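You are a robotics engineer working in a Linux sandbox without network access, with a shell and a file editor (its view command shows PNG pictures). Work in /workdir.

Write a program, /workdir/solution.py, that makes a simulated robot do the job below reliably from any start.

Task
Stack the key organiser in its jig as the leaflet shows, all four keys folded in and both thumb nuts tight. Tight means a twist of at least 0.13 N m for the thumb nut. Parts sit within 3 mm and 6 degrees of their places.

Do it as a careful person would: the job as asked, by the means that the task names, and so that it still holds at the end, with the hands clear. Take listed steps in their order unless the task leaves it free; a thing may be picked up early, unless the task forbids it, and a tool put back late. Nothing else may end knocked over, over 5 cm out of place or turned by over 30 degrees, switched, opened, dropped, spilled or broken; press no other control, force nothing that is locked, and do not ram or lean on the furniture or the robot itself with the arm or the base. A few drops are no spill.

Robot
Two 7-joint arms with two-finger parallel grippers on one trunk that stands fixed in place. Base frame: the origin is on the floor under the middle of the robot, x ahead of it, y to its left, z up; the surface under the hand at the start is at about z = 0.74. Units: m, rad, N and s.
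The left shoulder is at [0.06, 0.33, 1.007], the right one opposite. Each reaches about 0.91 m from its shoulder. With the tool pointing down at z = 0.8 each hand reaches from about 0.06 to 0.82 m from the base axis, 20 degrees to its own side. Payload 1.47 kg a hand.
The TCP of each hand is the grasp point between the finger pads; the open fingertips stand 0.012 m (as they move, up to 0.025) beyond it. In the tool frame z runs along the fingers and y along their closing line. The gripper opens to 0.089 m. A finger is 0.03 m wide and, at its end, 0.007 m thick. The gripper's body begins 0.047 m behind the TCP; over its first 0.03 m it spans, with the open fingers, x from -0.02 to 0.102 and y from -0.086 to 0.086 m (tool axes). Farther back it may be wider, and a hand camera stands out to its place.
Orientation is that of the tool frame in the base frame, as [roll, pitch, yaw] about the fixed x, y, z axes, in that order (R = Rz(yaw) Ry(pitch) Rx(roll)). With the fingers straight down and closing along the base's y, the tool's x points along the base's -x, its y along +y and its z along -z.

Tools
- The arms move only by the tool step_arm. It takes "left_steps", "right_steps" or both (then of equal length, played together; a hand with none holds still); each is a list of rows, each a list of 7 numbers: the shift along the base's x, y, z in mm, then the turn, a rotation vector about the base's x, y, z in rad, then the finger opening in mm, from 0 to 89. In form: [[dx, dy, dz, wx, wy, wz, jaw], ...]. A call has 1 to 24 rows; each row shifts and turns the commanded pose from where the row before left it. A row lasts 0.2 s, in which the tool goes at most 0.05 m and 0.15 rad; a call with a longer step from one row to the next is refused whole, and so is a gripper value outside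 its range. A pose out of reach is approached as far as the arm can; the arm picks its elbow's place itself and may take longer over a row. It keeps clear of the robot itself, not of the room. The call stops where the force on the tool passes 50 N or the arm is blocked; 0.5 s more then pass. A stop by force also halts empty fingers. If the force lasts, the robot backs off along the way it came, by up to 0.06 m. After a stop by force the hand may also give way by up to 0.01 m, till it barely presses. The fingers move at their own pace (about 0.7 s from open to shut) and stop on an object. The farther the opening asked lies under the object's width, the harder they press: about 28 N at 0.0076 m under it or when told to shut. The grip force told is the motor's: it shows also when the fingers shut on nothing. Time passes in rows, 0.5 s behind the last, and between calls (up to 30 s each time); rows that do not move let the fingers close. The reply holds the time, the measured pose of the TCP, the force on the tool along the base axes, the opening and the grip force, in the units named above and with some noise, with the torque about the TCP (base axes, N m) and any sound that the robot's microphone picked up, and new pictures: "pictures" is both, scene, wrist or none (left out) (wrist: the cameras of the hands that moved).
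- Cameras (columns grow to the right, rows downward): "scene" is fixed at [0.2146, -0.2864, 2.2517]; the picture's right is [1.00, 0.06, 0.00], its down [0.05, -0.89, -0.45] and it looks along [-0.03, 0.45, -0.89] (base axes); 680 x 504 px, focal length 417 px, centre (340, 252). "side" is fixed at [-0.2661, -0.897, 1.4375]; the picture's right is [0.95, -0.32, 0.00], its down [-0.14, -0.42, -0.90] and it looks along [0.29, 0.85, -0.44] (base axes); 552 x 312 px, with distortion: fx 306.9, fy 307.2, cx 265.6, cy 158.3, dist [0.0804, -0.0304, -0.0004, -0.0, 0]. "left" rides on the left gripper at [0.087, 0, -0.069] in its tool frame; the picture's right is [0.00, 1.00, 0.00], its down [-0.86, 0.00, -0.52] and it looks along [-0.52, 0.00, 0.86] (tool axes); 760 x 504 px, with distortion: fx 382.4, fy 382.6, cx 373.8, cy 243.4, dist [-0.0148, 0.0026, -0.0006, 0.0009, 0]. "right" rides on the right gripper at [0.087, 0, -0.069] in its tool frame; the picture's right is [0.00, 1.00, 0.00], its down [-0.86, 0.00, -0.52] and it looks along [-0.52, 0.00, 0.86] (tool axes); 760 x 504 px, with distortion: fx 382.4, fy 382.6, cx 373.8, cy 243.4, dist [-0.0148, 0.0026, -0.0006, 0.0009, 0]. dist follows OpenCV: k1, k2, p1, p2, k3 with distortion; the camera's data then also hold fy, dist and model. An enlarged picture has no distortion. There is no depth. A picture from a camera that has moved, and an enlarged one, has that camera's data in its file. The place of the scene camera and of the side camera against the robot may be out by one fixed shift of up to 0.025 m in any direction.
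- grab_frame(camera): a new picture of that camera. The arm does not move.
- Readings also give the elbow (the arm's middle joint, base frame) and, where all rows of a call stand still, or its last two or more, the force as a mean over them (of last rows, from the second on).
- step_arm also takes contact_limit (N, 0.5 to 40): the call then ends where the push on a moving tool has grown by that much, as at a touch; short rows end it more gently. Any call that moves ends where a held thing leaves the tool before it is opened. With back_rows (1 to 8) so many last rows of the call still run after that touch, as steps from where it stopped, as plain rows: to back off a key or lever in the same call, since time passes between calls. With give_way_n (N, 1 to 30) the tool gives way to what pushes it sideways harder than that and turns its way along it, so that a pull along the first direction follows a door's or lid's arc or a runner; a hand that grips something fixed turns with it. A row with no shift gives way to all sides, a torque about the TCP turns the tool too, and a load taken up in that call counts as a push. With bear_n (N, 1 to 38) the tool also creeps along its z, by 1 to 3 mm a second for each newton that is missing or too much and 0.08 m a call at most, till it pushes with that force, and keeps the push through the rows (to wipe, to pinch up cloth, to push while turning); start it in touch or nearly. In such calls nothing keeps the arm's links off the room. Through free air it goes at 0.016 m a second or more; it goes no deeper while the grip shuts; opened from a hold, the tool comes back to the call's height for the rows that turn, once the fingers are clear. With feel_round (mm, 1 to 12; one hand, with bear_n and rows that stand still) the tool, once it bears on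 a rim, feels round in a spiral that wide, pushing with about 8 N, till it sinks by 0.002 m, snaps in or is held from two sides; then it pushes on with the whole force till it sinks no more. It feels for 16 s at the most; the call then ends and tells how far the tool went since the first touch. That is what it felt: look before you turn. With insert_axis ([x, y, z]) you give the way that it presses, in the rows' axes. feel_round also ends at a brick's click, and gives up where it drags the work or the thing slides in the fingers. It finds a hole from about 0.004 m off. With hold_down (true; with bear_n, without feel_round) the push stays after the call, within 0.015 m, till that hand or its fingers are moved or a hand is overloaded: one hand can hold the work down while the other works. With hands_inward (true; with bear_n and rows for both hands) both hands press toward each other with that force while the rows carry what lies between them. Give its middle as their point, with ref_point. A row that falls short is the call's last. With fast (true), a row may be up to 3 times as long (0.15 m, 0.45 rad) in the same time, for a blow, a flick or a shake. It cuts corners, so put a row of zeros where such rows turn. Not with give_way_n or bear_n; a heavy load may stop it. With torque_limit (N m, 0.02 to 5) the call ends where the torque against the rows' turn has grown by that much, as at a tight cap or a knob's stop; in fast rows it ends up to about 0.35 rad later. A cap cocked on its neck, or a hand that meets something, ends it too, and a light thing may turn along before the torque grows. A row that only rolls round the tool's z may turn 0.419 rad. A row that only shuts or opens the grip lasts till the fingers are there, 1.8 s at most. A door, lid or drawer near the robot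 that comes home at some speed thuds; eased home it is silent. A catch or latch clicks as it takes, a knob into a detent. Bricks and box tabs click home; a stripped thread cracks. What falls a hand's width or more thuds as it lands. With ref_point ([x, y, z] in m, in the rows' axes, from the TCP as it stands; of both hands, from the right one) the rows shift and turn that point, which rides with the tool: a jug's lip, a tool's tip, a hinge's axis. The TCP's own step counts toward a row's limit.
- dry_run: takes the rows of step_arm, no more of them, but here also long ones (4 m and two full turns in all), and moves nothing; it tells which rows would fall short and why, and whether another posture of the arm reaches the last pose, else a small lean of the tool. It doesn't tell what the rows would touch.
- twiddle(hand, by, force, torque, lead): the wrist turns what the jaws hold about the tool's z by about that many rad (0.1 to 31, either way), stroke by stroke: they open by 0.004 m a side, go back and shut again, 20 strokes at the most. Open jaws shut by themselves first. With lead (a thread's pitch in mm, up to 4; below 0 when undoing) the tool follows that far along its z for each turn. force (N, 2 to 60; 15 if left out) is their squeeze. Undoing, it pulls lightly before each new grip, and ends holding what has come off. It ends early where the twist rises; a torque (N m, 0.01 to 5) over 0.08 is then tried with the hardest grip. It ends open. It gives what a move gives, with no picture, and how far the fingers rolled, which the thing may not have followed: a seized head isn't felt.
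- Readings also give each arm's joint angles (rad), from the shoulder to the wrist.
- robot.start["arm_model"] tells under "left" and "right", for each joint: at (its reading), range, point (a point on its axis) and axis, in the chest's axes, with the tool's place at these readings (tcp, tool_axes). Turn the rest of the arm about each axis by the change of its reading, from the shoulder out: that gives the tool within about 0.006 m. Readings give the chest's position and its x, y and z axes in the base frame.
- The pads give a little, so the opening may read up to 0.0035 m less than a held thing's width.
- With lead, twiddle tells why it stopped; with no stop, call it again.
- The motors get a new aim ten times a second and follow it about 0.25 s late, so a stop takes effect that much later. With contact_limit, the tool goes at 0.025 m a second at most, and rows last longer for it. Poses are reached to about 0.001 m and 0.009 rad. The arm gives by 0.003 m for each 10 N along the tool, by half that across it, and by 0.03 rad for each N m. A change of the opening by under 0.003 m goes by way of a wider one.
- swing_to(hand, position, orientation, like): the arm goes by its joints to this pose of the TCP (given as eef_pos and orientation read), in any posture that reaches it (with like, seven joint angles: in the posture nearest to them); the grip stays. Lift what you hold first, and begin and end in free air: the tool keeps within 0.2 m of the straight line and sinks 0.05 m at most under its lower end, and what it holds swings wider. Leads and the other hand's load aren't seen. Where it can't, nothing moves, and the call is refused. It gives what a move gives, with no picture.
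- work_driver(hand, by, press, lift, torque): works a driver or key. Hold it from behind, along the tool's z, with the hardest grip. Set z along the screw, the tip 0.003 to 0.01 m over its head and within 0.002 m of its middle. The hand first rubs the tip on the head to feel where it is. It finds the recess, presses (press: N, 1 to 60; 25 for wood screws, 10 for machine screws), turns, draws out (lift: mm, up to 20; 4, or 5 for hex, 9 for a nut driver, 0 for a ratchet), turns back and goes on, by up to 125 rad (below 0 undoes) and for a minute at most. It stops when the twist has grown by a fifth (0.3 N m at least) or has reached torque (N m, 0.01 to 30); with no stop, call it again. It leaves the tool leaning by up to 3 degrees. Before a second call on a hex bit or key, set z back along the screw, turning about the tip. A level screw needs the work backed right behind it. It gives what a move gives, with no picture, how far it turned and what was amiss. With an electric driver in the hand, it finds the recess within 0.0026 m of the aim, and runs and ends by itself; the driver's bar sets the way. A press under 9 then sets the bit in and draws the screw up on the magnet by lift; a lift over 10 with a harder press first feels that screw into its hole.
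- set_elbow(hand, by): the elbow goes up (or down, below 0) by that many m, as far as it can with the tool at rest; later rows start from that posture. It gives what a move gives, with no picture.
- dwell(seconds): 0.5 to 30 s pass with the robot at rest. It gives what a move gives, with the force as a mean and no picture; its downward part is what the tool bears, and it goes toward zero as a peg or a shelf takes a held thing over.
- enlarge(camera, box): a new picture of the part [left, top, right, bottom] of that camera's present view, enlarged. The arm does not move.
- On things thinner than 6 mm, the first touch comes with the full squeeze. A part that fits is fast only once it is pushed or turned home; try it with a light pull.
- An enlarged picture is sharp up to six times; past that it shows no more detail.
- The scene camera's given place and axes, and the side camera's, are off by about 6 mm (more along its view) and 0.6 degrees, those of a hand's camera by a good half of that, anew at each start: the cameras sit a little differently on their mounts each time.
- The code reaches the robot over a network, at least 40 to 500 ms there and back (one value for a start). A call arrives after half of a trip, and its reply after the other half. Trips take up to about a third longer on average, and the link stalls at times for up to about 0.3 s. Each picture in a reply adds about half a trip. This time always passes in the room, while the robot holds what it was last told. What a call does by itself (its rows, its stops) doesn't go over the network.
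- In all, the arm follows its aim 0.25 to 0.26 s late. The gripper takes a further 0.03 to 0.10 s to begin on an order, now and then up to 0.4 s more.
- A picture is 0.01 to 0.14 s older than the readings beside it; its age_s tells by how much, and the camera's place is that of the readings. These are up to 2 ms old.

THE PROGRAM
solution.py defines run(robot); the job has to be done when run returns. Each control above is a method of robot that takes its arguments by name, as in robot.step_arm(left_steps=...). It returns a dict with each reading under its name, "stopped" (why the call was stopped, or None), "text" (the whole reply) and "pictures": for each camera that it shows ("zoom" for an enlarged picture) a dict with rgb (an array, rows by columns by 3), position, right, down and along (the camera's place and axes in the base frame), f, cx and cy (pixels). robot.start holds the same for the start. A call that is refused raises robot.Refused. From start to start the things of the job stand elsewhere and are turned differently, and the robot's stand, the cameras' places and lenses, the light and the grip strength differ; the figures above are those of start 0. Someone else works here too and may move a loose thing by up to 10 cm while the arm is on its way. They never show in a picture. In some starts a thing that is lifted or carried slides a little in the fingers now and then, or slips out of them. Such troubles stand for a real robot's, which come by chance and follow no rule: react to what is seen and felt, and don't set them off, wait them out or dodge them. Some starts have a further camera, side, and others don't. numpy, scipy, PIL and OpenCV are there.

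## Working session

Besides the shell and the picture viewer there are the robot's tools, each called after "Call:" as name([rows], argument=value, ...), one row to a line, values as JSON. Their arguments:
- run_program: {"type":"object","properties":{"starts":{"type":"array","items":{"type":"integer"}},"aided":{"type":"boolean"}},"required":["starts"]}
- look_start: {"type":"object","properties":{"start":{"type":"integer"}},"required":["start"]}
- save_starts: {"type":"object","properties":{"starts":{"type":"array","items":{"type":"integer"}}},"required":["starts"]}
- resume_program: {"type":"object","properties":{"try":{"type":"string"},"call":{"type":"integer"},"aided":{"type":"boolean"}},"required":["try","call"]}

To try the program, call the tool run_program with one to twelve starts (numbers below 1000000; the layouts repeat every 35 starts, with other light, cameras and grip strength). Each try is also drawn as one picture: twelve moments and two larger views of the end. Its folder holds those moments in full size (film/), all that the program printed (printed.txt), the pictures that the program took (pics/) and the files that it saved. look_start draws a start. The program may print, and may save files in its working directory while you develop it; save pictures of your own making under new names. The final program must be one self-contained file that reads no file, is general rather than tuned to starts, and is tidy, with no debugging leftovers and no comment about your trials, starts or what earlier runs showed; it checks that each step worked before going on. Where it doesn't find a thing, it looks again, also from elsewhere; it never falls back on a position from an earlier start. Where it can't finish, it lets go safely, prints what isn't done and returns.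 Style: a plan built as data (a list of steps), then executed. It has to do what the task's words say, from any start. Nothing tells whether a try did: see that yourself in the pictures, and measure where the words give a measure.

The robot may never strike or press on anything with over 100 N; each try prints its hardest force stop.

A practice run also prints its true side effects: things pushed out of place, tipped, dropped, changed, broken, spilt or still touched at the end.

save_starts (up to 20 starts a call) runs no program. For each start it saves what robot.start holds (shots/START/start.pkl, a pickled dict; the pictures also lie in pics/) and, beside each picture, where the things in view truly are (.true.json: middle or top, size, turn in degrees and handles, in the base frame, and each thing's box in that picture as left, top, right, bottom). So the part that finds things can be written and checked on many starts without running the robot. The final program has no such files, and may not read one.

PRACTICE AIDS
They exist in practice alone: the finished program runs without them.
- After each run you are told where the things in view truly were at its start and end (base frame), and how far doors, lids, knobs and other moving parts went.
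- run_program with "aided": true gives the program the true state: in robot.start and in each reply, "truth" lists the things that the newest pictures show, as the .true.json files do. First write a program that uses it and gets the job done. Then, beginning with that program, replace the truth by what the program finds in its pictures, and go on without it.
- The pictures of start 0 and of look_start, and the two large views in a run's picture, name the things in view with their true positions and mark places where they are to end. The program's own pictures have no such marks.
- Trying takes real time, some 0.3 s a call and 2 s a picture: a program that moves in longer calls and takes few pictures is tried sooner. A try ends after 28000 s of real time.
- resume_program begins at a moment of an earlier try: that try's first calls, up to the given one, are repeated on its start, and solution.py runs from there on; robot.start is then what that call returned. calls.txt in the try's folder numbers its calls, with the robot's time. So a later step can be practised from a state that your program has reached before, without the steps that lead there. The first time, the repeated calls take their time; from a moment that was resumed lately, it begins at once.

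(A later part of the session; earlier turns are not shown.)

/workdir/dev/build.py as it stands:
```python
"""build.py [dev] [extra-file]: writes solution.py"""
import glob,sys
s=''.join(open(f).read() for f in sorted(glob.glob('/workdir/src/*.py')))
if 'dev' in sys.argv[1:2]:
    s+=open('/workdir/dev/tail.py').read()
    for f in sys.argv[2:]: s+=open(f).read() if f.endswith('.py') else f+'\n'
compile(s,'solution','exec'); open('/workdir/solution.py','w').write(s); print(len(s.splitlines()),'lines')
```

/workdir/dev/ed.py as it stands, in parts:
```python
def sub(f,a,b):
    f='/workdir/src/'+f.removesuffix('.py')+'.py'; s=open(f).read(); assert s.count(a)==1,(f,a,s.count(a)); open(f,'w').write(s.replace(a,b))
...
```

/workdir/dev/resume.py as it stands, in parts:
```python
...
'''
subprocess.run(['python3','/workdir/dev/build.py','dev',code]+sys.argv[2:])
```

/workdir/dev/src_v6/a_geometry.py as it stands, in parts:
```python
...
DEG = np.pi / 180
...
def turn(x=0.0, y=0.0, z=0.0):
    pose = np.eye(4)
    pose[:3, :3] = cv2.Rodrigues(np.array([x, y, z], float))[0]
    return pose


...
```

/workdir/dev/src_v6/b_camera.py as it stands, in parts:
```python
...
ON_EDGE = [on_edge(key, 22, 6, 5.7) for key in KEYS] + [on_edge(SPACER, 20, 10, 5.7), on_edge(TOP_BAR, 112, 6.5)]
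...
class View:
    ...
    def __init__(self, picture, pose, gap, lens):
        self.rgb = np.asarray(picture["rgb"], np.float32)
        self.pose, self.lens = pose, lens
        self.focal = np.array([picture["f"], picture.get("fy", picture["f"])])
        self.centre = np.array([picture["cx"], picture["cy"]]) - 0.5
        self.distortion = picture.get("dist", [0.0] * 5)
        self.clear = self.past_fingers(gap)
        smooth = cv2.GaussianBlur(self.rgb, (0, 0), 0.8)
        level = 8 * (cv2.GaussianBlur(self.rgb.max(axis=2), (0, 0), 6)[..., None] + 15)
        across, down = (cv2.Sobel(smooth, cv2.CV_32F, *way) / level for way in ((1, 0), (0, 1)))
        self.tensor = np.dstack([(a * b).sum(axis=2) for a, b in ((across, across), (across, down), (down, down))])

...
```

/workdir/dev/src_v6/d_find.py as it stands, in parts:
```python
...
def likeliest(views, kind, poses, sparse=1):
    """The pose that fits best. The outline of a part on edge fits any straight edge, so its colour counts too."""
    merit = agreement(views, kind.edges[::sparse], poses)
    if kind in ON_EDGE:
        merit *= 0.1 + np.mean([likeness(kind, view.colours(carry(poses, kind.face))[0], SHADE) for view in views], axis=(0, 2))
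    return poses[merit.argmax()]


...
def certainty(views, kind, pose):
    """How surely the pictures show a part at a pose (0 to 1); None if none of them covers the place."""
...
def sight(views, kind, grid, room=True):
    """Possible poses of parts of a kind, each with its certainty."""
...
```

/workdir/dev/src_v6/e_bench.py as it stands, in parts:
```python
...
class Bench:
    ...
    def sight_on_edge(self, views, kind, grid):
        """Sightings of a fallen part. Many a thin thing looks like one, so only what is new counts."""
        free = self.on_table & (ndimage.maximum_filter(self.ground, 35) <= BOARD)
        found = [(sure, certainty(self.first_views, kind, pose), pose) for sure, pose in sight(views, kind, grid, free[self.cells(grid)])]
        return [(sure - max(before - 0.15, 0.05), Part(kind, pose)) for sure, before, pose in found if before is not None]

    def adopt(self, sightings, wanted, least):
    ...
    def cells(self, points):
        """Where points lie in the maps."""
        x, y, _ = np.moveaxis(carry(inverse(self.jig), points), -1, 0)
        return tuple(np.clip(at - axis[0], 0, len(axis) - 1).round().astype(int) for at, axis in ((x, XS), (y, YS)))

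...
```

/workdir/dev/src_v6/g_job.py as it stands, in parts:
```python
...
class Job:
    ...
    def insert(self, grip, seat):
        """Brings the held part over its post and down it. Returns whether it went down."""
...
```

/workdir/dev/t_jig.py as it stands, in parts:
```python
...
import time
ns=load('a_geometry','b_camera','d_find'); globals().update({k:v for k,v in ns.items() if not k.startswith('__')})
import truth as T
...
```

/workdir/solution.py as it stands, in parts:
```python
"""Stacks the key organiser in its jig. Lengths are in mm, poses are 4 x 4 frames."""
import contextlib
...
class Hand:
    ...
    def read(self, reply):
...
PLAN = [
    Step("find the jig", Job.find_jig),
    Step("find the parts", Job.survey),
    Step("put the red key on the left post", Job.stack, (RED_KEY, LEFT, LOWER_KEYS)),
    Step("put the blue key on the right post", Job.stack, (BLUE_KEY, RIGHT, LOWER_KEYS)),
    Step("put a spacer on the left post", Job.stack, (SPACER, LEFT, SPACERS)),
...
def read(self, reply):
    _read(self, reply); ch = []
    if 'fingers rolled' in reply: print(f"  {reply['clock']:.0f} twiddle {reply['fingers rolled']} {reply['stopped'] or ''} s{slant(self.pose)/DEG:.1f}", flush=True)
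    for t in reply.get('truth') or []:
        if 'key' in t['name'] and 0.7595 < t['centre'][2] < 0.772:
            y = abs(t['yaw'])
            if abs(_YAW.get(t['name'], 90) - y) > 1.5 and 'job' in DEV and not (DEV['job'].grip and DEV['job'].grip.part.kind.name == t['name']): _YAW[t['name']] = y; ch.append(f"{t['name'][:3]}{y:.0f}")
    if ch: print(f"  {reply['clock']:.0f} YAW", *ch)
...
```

```bash
cd /workdir; sed -n 200,460p src/g_job*
```

```text
        grounded = part.kind is SPACER and part.pose[2, 3] < RIB - 1
        deeper = 1.5 * (grounded or self.missed(grip) > 0)
        self.misses.append(grip.pose)
        self.go(hand, raised(grip.pose, 15))
        if hand.lower(grip.pose[2, 3] - deeper) and hand.pose[2, 3] > part.outline()[:, 2].max() + 1:
            raise Mishap(f"the fingers met something over the {part.kind.name}")
        hand.set_jaw(0)
        grip.held = as_held(part.kind, inverse(hand.pose) @ part.pose)
        self.grip = grip
        self.check_held(grip)
        if hand.gap > part.kind.width + 2:
            raise Mishap(f"the {part.kind.name} is askew in the fingers")
        self.rise(hand, HOVER - part.pose[2, 3] if self.bench.on_jig(part) else 15)
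        self.check_held(grip)
        self.misses.pop()

    def set_down(self, grip):
        """Lays the held part on the bare table; a nut that is the wrong way up is tipped so that it falls over."""
        hand, part = grip.hand, grip.part
        spot, middle = self.bench.free_spot(part)
        if grip.tipping:
            tipped = turn(y=grip.tipping * np.sign(grip.held[1, 1]))
            targets = alike(NUT, spot) @ shift(z=10.5) @ tipped @ shift(z=-part.kind.height / 2)
        else:
            targets = alike(TOP_BAR if part.kind.symmetry else NUT, spot) @ shift(-middle)
        _, pose, lift = plan_arrival(self.bench, hand, part, grip.held, targets)
        self.go(hand, raised(pose, max(lift, 0) + 12))
        self.check_held(grip)
        hand.lower(pose[2, 3] - 4)
        part.pose = level(shift(z=TABLE - (hand.pose @ grip.held)[2, 3]) @ hand.pose @ grip.held)
        part.laid_down = True
        self.let_go(hand)
        if grip.tipping:
            self.bench.top_side, part.inverted = hand.pose[:3, 0] * [1, 1, 0] * part.inverted, False
            self.survey()

    def let_go(self, hand):
        hand.release(max(hand.gap, 18) + OPENING)
        self.grip = None
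        self.rise(hand, 32)

    def insert(self, grip, seat):
        """Brings the held part over its post and down it. Returns whether it went down."""
        hand, part, kind = grip.hand, grip.part, grip.part.kind
        for radius in (2.0, 3.0, 4.0):
            for height in (HOVER, POST_TOP + 3):
                cost, pose, lift = plan_arrival(self.bench, hand, part, grip.held, alike(kind, seat))
                if cost > 2 * DETOUR or lift > kind.drop + 1:
                    return False
                self.go(hand, raised(pose, height - seat[2, 3]))
                if height == HOVER:
                    self.see_held(grip)
            hand.home_in(pose)
            if self.thread(grip, pose[2, 3], lift, radius):
                return True
            self.rise(hand, HOVER - (hand.pose @ grip.held)[2, 3])
        return False

    def thread(self, grip, seated, lift, radius):
        """Lowers the hand towards the height at which its part is seated, feeling past what stops it."""
        hand, kind = grip.hand, grip.part.kind
        lowest = seated + (max(lift + 1.5, 0) if kind is SPACER else -1.5)
        enough = seated + {NUT: POST_TOP - 2 - NUTS, SPACER: max(lift, 0) + 3}.get(kind, 3.0)
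        hand.lower(lowest)
        for _ in range(3):
            if hand.pose[2, 3] < enough or hand.feel(radius, 3.0 if kind is SPACER else 6.0) < 0.5:
                break
            self.check_held(grip)
        if kind is SPACER and hand.pose[2, 3] < lowest - 0.7:
            hand.follow([raised(hand.aim, lowest - hand.pose[2, 3])])
        if kind is TOP_BAR and hand.pose[2, 3] < enough:
            self.jog(hand, seated)
        return hand.pose[2, 3] < enough

    def jog(self, hand, seated):
        """Gets the bar past the step in the posts by tapping to each side; rubbing would drag the keys."""
        middle = raised(hand.aim, 1.5)
        for way in np.arange(6) * 137 * DEG:
            if hand.pose[2, 3] < seated + 1.1:
                break
            hand.follow([raised(hand.aim, 1.5), shift(0.8 * np.cos(way), 0.8 * np.sin(way)) @ middle])
            hand.lower(seated - 1.5)

    def straddle(self, part, height):
        """Sets open fingers, as upright as may be, on either side of a part on its post. Returns the hand."""
        ways = alike(TOP_BAR if part.kind.symmetry else NUT, part.pose)
        options = [(plan_arrival(self.bench, hand, part, shift(z=height) @ DOWN, ways), hand) for hand in self.seeing_hands()]
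        (_, pose, _), hand = min(options, key=lambda option: option[0][0] + 0.5 * (option[1] not in self.busy))
        hand.jaw = part.kind.width + OPENING
        if distance(hand.aim, pose) > 8 or np.linalg.norm(turn_between(hand.aim, pose)) > 0.25:
            self.go(hand, raised(pose, HOVER + 10 - pose[2, 3]))
        self.go(hand, raised(pose, 1))
        hand.home_in(pose)
        hand.lower(pose[2, 3])
        return hand

    def screw(self, nut, torque):
        """Turns a nut that is on its post down till the twist rises to the torque. Returns whether it is at its seat."""
        seat = nut.pose
        for _ in range(8):
            hand = self.straddle(nut, 4.0)          # centred anew each time, or the loose stack is rocked
            hand.read(self.robot.twiddle(hand=hand.side, by=8, force=15, torque=torque, lead=THREAD))
            hand.aim, stopped = hand.pose, hand.reply["stopped"]
            if stopped and "torque asked for" not in stopped:
                raise Mishap(stopped)
            if stopped:
                break
        self.let_go(hand)
        seated = distance(self.on_post(hand, NUT, seat), seat) < 2
        nut.inverted = seated and not stopped
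        return seated and not nut.inverted

    # ------------------------------------------------ the steps

    def seat(self, post, height):
        return self.bench.jig @ shift(post, 0, height - TABLE) @ turn(z=np.pi * (post > 0))

    def stack(self, kind, post, height):
        """Puts a part on its post, unless it has fallen there; a nut is run down."""
        self.refold()
        seat = self.seat(post, height)
        grip = self.approach(self.choose_grip(kind, seat), seat)
        hand, part = grip.hand, grip.part
        pose = self.already_on(hand, part, seat)
        if pose is None:
            if part.kind in ON_EDGE or grip.cost > HOPELESS or self.missed(grip) > 1:
                self.drag(hand, part)
                return False
            self.pick(grip)
            if not (grip.direct and self.insert(grip, seat)):
                self.set_down(grip)
                return False
            self.let_go(hand)
            pose = self.on_post(hand, kind, seat)
        part.pose, part.seat = seat if kind is NUT else pose, seat
        if not (self.screw(part, SNUG) if kind is NUT else distance(pose, seat) < 2):
            print(f"The {kind.name} is not yet fast on its seat.")
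            return False
        self.bench.loose.remove(part)
        self.bench.stacked.append(part)
        self.wanted.remove(kind)
        return True

    def fold_in(self):
        """Looks whether the uppermost keys lie in line with the bars; one that doesn't is turned by its head."""
        hand, pose = min(itertools.product(self.seeing_hands(), (self.over_jig(0), self.over_jig(np.pi))),
                         key=lambda way: way[0].within_reach(way[1], SPARE)[1] + 0.1 * (way[0] not in self.busy))
        view = self.look_from(hand, pose)
        folded = True
        for key in [part for part in self.bench.stacked if part.kind in KEYS][-2:]:
            key.pose = find_swung(view, key.kind, key.seat)
            if agreement([view], key.kind.edges, key.pose) < 0.3:
                raise Mishap(f"the {key.kind.name} is not seen on its post")
            swing = wrap(heading(key.pose) - heading(key.seat))
            if abs(swing) > 2.5 * DEG:
                self.swing_back(key, swing)
                folded = False
        return folded

    def refold(self):
        """A part that fell may have swung the keys; they are looked at once nothing lies on them."""
        if self.fell and TOP_BAR in self.wanted and self.bench.stacked and not any(map(self.bench.on_jig, self.bench.loose)):
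            self.fell = False
            for _ in range(3):
                if self.fold_in():
                    break

    def swing_back(self, key, swing):
        hand = self.straddle(key, 2.0)
        hand.set_jaw(key.kind.width - 4)
        axle = shift(*place_of(key.pose))
        lifted = raised(hand.aim, 0.8)
        hand.follow([lifted] + [axle @ turn(z=-swing * share) @ inverse(axle) @ lifted for share in np.linspace(0.1, 1, 10)])
        self.let_go(hand)

    def tighten(self, post):
        seat = self.seat(post, NUTS)
        return self.screw(min(self.bench.stacked, key=lambda part: distance(part.pose, seat)), TIGHT)

    def withdraw(self):
        for hand in list(self.busy):
            self.park(hand)
        return True

    def recover(self):
        """Frees the hand after a mishap; what it still holds, it lays down."""
        self.fell |= self.grip is not None
        for hand in self.busy:
            hand.follow([hand.aim] * 3)
            if self.grip is not None and abs(hand.gap - self.grip.part.kind.width + 1.5) < 3.5:
                self.set_down(self.grip)
            elif hand.pose[2, 3] < CRUISE:
                self.let_go(hand)
        self.grip = None


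# ---------------------------------------------------------------- the plan

@dataclass
class Step:
    text: str
    action: object
    arguments: tuple = ()


LEFT, RIGHT = POST_SPAN, -POST_SPAN
LOWER_KEYS, SPACERS, UPPER_KEYS, BAR, NUTS = 758.3 + np.cumsum([0, 5, 3, 5, 4])
SNUG, TIGHT = 0.06, 0.2                     # N m
ATTEMPTS = 16

PLAN = [
    Step("find the jig", Job.find_jig),
    Step("find the parts", Job.survey),
    Step("put the red key on the left post", Job.stack, (RED_KEY, LEFT, LOWER_KEYS)),
    Step("put the blue key on the right post", Job.stack, (BLUE_KEY, RIGHT, LOWER_KEYS)),
    Step("put a spacer on the left post", Job.stack, (SPACER, LEFT, SPACERS)),
    Step("put a spacer on the right post", Job.stack, (SPACER, RIGHT, SPACERS)),
    Step("fold the lower keys in", Job.fold_in),
    Step("put the yellow key on the left post", Job.stack, (YELLOW_KEY, LEFT, UPPER_KEYS)),
    Step("put the green key on the right post", Job.stack, (GREEN_KEY, RIGHT, UPPER_KEYS)),
    Step("fold the upper keys in", Job.fold_in),
    Step("put the top bar on both posts", Job.stack, (TOP_BAR, 0.0, BAR)),
    Step("run a nut down the left post", Job.stack, (NUT, LEFT, NUTS)),
    Step("run a nut down the right post", Job.stack, (NUT, RIGHT, NUTS)),
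    Step("tighten the right nut", Job.tighten, (RIGHT,)),
    Step("tighten the left nut", Job.tighten, (LEFT,)),
    Step("take the hands away", Job.withdraw),
]


def carry_out(job, step):
    """Tries a step till it is done; after a mishap the hand is freed and the table looked over anew."""
    upset = False
    for _ in range(ATTEMPTS):
        try:
            if upset:
                job.recover()
                if job.surveys:
                    job.survey()
            upset = False
            if step.action(job, *step.arguments):
                return True
        except (Mishap, job.robot.Refused) as mishap:
            print(f"While trying to {step.text}: {mishap}.")
            upset = True
    return False


def run(robot):
    job = Job(robot, [step.arguments[0] for step in PLAN if step.action is Job.stack])
    for number, step in enumerate(PLAN):
        if not carry_out(job, step):
            carry_out(job, Step("let go", lambda job: job.recover() or job.withdraw()))
            print("Not done: " + "; ".join(left.text for left in PLAN[number:-1]) + ".")
            return
    print("The key organiser is stacked and both nuts are tight.")
```

```bash
cd /workdir; python3 dev/build.py; awk '{ if (length($0) > 130) print FILENAME": "FNR": "length($0) }' src/*.py; python3 -m pyflakes solution.py 2>&1 | head; python3 -m pylint --version 2>&1 | head -1; python3 - <<'E'
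import ast,re,collections
s=open('/workdir/solution.py').read()
t=ast.parse(s)
names=collections.Counter(re.findall(r'[A-Za-z_][A-Za-z_0-9]*',s))
for n in ast.walk(t):
    if isinstance(n,(ast.FunctionDef,ast.ClassDef)) and names[n.name]<2: print('unused def',n.name)
    if isinstance(n,ast.Name) and isinstance(n.ctx,ast.Store) and names[n.id]<2: print('unused name',n.id,n.lineno)
    if isinstance(n,ast.Attribute) and isinstance(n.ctx,ast.Store) and names[n.attr]<2: print('unused attr',n.attr,n.lineno)
    if isinstance(n,ast.arg) and names[n.arg]<2: print('unused arg',n.arg,n.lineno)
for f in ast.walk(t):
    if isinstance(f,ast.FunctionDef):
        st=collections.Counter();ld=collections.Counter()
        for n in ast.walk(f):
            if isinstance(n,ast.Name): (st if isinstance(n.ctx,ast.Store) else ld)[n.id]+=1
        for a in f.args.args:
            if a.arg not in ld and a.arg!='self': print('arg unused',f.name,a.arg)
        for k in st:
            if k not in ld and k!='_': print('local unused',f.name,k)
E
ls runs/033_start205 runs/033_start205/film
```

```text
1563 lines
src/d_find.py: 173: 132
src/e_bench.py: 124: 138
python3.13: No module named pyflakes
python3.13: No module named pylint
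runs/033_start205:
calls.txt
film
film.png
log.pkl
pics
printed.txt
s00_look_from.png
s01_look_from.png
s02_look_from.png
s03_look_from.png
s04_look_from.png
s05_look_from.png
s06_look_from.png
s07_look_from.png
s08_look_from.png
s09_approach.png
s10_approach.png
s11_see_held.png
s12_on_post.png
s13_approach.png
s14_approach.png
s15_see_held.png
s16_on_post.png
s17_approach.png
s18_approach.png
s19_see_held.png
s20_on_post.png
s21_approach.png
s22_approach.png
s23_see_held.png
s24_on_post.png
s25_look_from.png
s26_approach.png
s27_approach.png
s28_see_held.png
s29_on_post.png
s30_approach.png
s31_approach.png
s32_look_from.png
s33_look_from.png
s34_look_from.png
s35_look_from.png
s36_look_from.png
s37_approach.png
s38_approach.png
s39_see_held.png
s40_on_post.png
s41_look_from.png
s42_approach.png
s43_approach.png
s44_see_held.png
s45_on_post.png
s46_approach.png
s47_approach.png
s48_see_held.png
s49_on_post.png
s50_on_post.png
s51_approach.png
s52_approach.png
s53_see_held.png
s54_on_post.png
s55_on_post.png
s56_on_post.png
s57_on_post.png
solution.py

runs/033_start205/film:
00_0s.png
01_31s.png
02_57s.png
03_118s.png
04_149s.png
05_194s.png
06_240s.png
07_297s.png
08_387s.png
09_552s.png
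10_688s.png
11_914s.png
```

View /workdir/runs/033_start205/film.png

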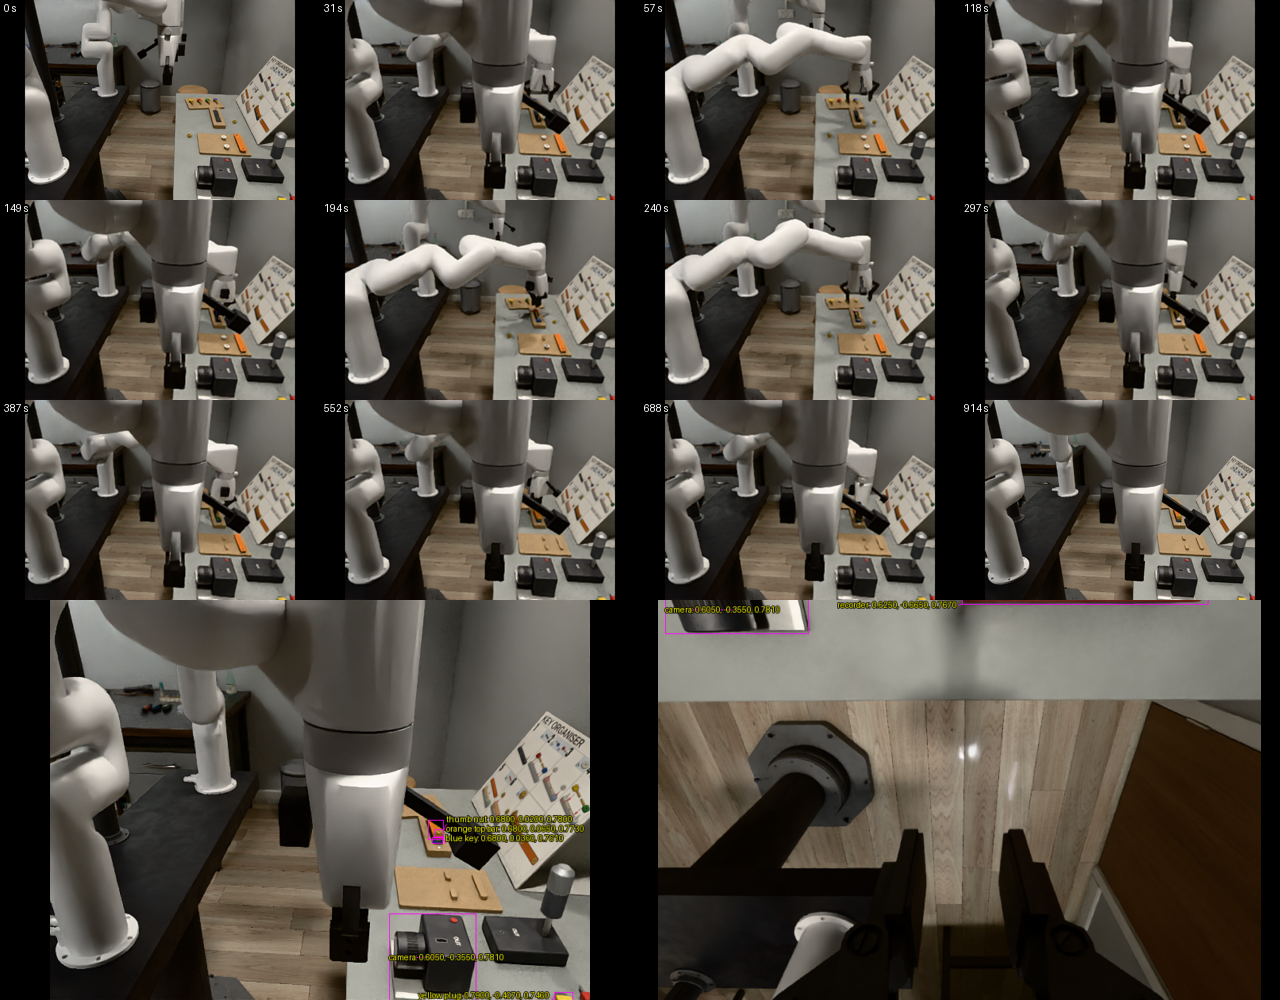

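```bash
cd /workdir; cat dev/ed.py; tail -30 runs/033_start205/printed.txt; ls dev
```

```text
def sub(f,a,b):
    f='/workdir/src/'+f.removesuffix('.py')+'.py'; s=open(f).read(); assert s.count(a)==1,(f,a,s.count(a)); open(f,'w').write(s.replace(a,b))
def between(f,a,b,new):
    f='/workdir/src/'+f.removesuffix('.py')+'.py'; s=open(f).read(); i=s.index(a); j=s.index(b,i) if b else len(s); open(f,'w').write(s[:i]+new+s[j:])
  618 twiddle 7.994  s0.4
  620 straddle l [0.7 0.  4. ] s0.2
  653 twiddle 5.48 the twist at the wrist rose to the torque asked for s0.3
  657 on_post [ 0.5 -0.3  0. ] h-0 s0
  657 screw True torque 0.06
  671 pick l thumb nut c1.4 direct slant9 held[-0.3  0.   2.8] gap16.9 roll183 tw0.0
  674 see_held [-0.4  0.   2.8] h180 s9
  681 insert True [-0.2  0.1  4.5] F[0.3, -0.3, -0.4]
  685 on_post [0. 0. 3.] h-0 s10
  689 straddle l [-0.2 -0.1  4.1] s0.1
  718 twiddle 7.994  s0.3
  719 straddle l [-0.2  0.3  3.8] s0.2
  755 twiddle 7.994  s0.1
  757 straddle l [0.2 0.  4. ] s0.1
  785 twiddle 7.994  s0.6
  788 straddle l [ 0.5 -0.5  3.3] s0.3
  821 twiddle 7.994  s0.6
  826 straddle l [ 0.1 -0.2  3.6] s0.3
  852 twiddle 4.939 the twist at the wrist rose to the torque asked for s0.5
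  856 on_post [ 0.3 -0.   0. ] h-0 s0
  856 screw True torque 0.06
  860 straddle l [-0.   0.2  3.8] s0.1
  873 twiddle 0.716 the twist at the wrist rose to the torque asked for s0.1
  877 on_post [ 0.5 -0.3  0. ] h-0 s0
  877 screw True torque 0.2
  884 straddle l [0.1 0.1 3.2] s0.2
  905 twiddle 1.117 the twist at the wrist rose to the torque asked for s0.2
  909 on_post [-0.  -0.2  0. ] h-0 s0
  909 screw True torque 0.2
The key organiser is stacked and both nuts are tight.
ba.py
build.py
data.py
e1.py
e2.py
e3.py
e4.py
e5.py
e6.py
e7.py
ed.py
exp_head.py
exp_nut.py
exp_over.py
exp_stack.py
exp_tw.py
fit0.py
lib0.py
ls.py
mont.py
mount0.pkl
resume.py
rp.py
sheet_left0.png
sheet_left1.png
sheet_left2.png
sheet_right0.png
sheet_right1.png
sheet_right2.png
sheet_scene0.png
sheet_scene1.png
sheet_scene2.png
src_v1
src_v2
src_v3
src_v4
src_v5
src_v6
summ.py
t1.py
t2.py
t_aim.py
t_bias.py
t_cal.py
t_cand.py
t_close.py
t_col.py
t_crop.py
t_dbg.py
t_drag.py
t_edge.py
t_err.py
t_first.py
t_geo.py
t_jig.py
t_log.py
t_map.py
t_model.py
t_near.py
t_onpost.py
t_ph.py
t_plan.py
t_post.py
t_real.py
t_seq.py
t_show.py
t_sur.py
t_yaw.py
tail.py
truth.py
v.png
v0.png
v1.png
v2.png
x_drops.py
x_fakescrew.py
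x_fine.py
x_nofirst.py
x_nut.py
x_nut2.py
x_posture.py
x_watch.py
```

```bash
cd /workdir; cat > /tmp/e.py <<'E'
import sys; sys.path.insert(0,'/workdir/dev')
from ed import *
sub('d_find','''    if kind in ON_EDGE:
        return likeliest(views, kind, np.array([pose @ turn(z=(half + off) * DEG) for half in (0, 180) for off in range(-8, 9, 2)]))
    ways = np.array([pose @ turn(z=(quarter + off) * DEG) for quarter in range(0, 360, 90) for off in range(-8, 9, 2)])
''','''    sides = range(0, 360, 180 if kind in ON_EDGE else 90)
    ways = np.array([pose @ turn(z=(side + off) * DEG) for side in sides for off in range(-8, 9, 2)])
    if kind in ON_EDGE:
        return likeliest(views, kind, ways)
''')
sub('e_bench','''        found = [(sure, certainty(self.first_views, kind, pose), pose) for sure, pose in sight(views, kind, grid, free[self.cells(grid)])]
''','''        found = [(sure, certainty(self.first_views, kind, pose), pose)
                 for sure, pose in sight(views, kind, grid, free[self.cells(grid)])]
''')
sub('b_camera','''        level = 8 * (cv2.GaussianBlur(self.rgb.max(axis=2), (0, 0), 6)[..., None] + 15)
        across, down = (cv2.Sobel(smooth, cv2.CV_32F, *way) / level for way in ((1, 0), (0, 1)))''','''        light = 8 * (cv2.GaussianBlur(self.rgb.max(axis=2), (0, 0), 6)[..., None] + 15)
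        across, down = (cv2.Sobel(smooth, cv2.CV_32F, *way) / light for way in ((1, 0), (0, 1)))''') if False else None
s=open('/workdir/src/a_geometry.py').read()
print([f for f in ('a_geometry','b_camera') if 'level = 8 *' in open(f'/workdir/src/{f}.py').read()])
E
python3 /tmp/e.py; tail -c 300 src/d_find.py | cat -A | tail -4; head -3 src/e_bench.py; for f in src/*.py; do echo $f; tail -n 2 $f | cat -A | cut -c1-40; done
```

```text
['b_camera']
.vstack([seated, higher])$
    merit = agreement([view], kind.edges, poses) - 0.05 * (np.arange(len(poses)) >= len(seated))$
    hsv, _ = view.colours(carry(poses[merit.argmax()], kind.face))$
    return poses[merit.argmax()] if merit.max() > 0.33 and likeness(kind, hsv, SHADE).mean() > 0.15 else None$
# ---------------------------------------------------------------- the bench

XS, YS = np.arange(-480.0, 420.0), np.arange(-300.0, 300.0)     # the mapped area, in the jig's frame
src/a_geometry.py
$
$
src/b_camera.py
$
$
src/c_hand.py
$
$
src/d_find.py
    hsv, _ = view.colours(carry(poses[me
    return poses[merit.argmax()] if meri
src/e_bench.py
$
$
src/f_grip.py
$
$
src/g_job.py
            return$
    print("The key organiser is stacked 
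```

```bash
cd /workdir; cat > /tmp/e.py <<'E'
import sys; sys.path.insert(0,'/workdir/dev')
from ed import *
sub('b_camera','level = 8 * (cv2','light = 8 * (cv2')
sub('b_camera','*way) / level for way','*way) / light for way')
open('/workdir/src/d_find.py','a').write('\n\n')
sub('a_geometry','"""Stacks the key organiser in its jig. Lengths are in mm, poses are 4 x 4 frames."""',
'''"""Stacks the key organiser in its jig, finding the jig and the parts with the hand cameras.

The job is the list PLAN at the end of this file. Lengths are in mm, poses are 4 x 4 frames.
"""''')
E
python3 /tmp/e.py; python3 dev/build.py; awk 'length($0)>120' solution.py | wc -l; awk 'length($0)>130' solution.py | wc -l; grep -n "#" solution.py | grep -v "# ------" | cut -c1-170; grep -n "open(\|pickle\|truth\|save" solution.py; cp -r src dev/src_v7
```

```text
1570 lines
32
0
75:TABLE, BOARD, RIB = 740.0, 748.0, 756.0     # heights of what a part may lie on
118:    extent: tuple                           # from where to where it reaches along its x
120:    face: np.ndarray                        # points on its coloured top
121:    patch: tuple                            # length and width of that top
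122:    hue: tuple                              # middle and half range, degrees
124:    symmetry: int                           # 1: has a way round; 2: two alike; 0: round
125:    depth: float                            # how far the fingertips go beneath its underside
126:    drop: float = 1.0                       # how far it may fall to its seat
179:LEAFLET_WIDTH, LEAFLET_LENGTH, LEAFLET_SLOPE = 420, 328, 54 * DEG       # its frame is in the middle of its foot
261:        hsv[..., 0] -= 14 * (hsv[..., 1] - 0.6)             # warm colours turn yellower as they deepen in shade
284:FAINT = 0.04                                # the sharpness of an edge that is just seen
354:TIP = 24.7                                  # fingertips beyond the TCP
358:STILL = 2                                   # rows that let an arm come to rest
390:        self.twist = abs(joints[0] + self.sign * self.bearing(self.pose))   # how far the shoulder faces away from the hand
521:SHADE = 5.0                                 # how far hues change in the shade of a hand, degrees
702:    alone = 0.6 * shown[0]                  # counts for a second picture where there is none, or one plain sight is enough
800:XS, YS = np.arange(-480.0, 420.0), np.arange(-300.0, 300.0)     # the mapped area, in the jig's frame
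801:GEAR_HEIGHT = 170.0                                             # what is allowed for other people's things
802:PLAIN = 0.66                                                    # the certainty of a part that is plainly seen
809:    seat: np.ndarray = None                 # its place in the stack, once it is there
810:    laid_down: bool = False                 # whether it has been put on the table to be taken afresh
811:    inverted: bool = False                  # a nut's thread bites one way up only, and its two faces look alike
875:        self.phantoms = []                  # parts that a close look did not find
876:        self.top_side = np.zeros(3)         # where the top of a nut points that is half turned over
880:        self.light = False                  # where something else than dark gear has been seen
984:SPARE = 6.0                                 # reach that an arm keeps in hand
986:OPENING = 9.0                               # how much wider than a part the fingers open
987:DETOUR = 9.0                                # the cost of setting a part down to take it afresh
988:HOPELESS = 60.0                             # the cost of a grip that isn't worth trying
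989:DRAG = 28.0                                 # how far a part is slid that no grip can take
1000:    pose: np.ndarray                        # of the hand as it shuts
1001:    direct: bool                            # whether it can go on to its seat in this grip
1002:    tipping: float                          # the change of pitch with which it is to be set down otherwise
1003:    held: np.ndarray = None                 # the pose of the part in the hand
1048:        cost += (closing @ part.pose[:3, 0] / (13 * DEG)) ** 4             # across its rib, whose ends stick out
1091:    by_blade = part.kind in ON_EDGE and part.kind.symmetry == 1             # a key's head may stand close by a post
1118:CRUISE, HOVER = 805.0, POST_TOP + 7         # heights of the fingertips under way, and of a part over its post
1119:OVERHEAD = 360.0                            # height of a camera over the table for a survey
1120:HIGH = 950.0                                # above this, a hand is clear of everything
1415:            hand = self.straddle(nut, 4.0)          # centred anew each time, or the loose stack is rocked
1522:SNUG, TIGHT = 0.06, 0.2                     # N m
```

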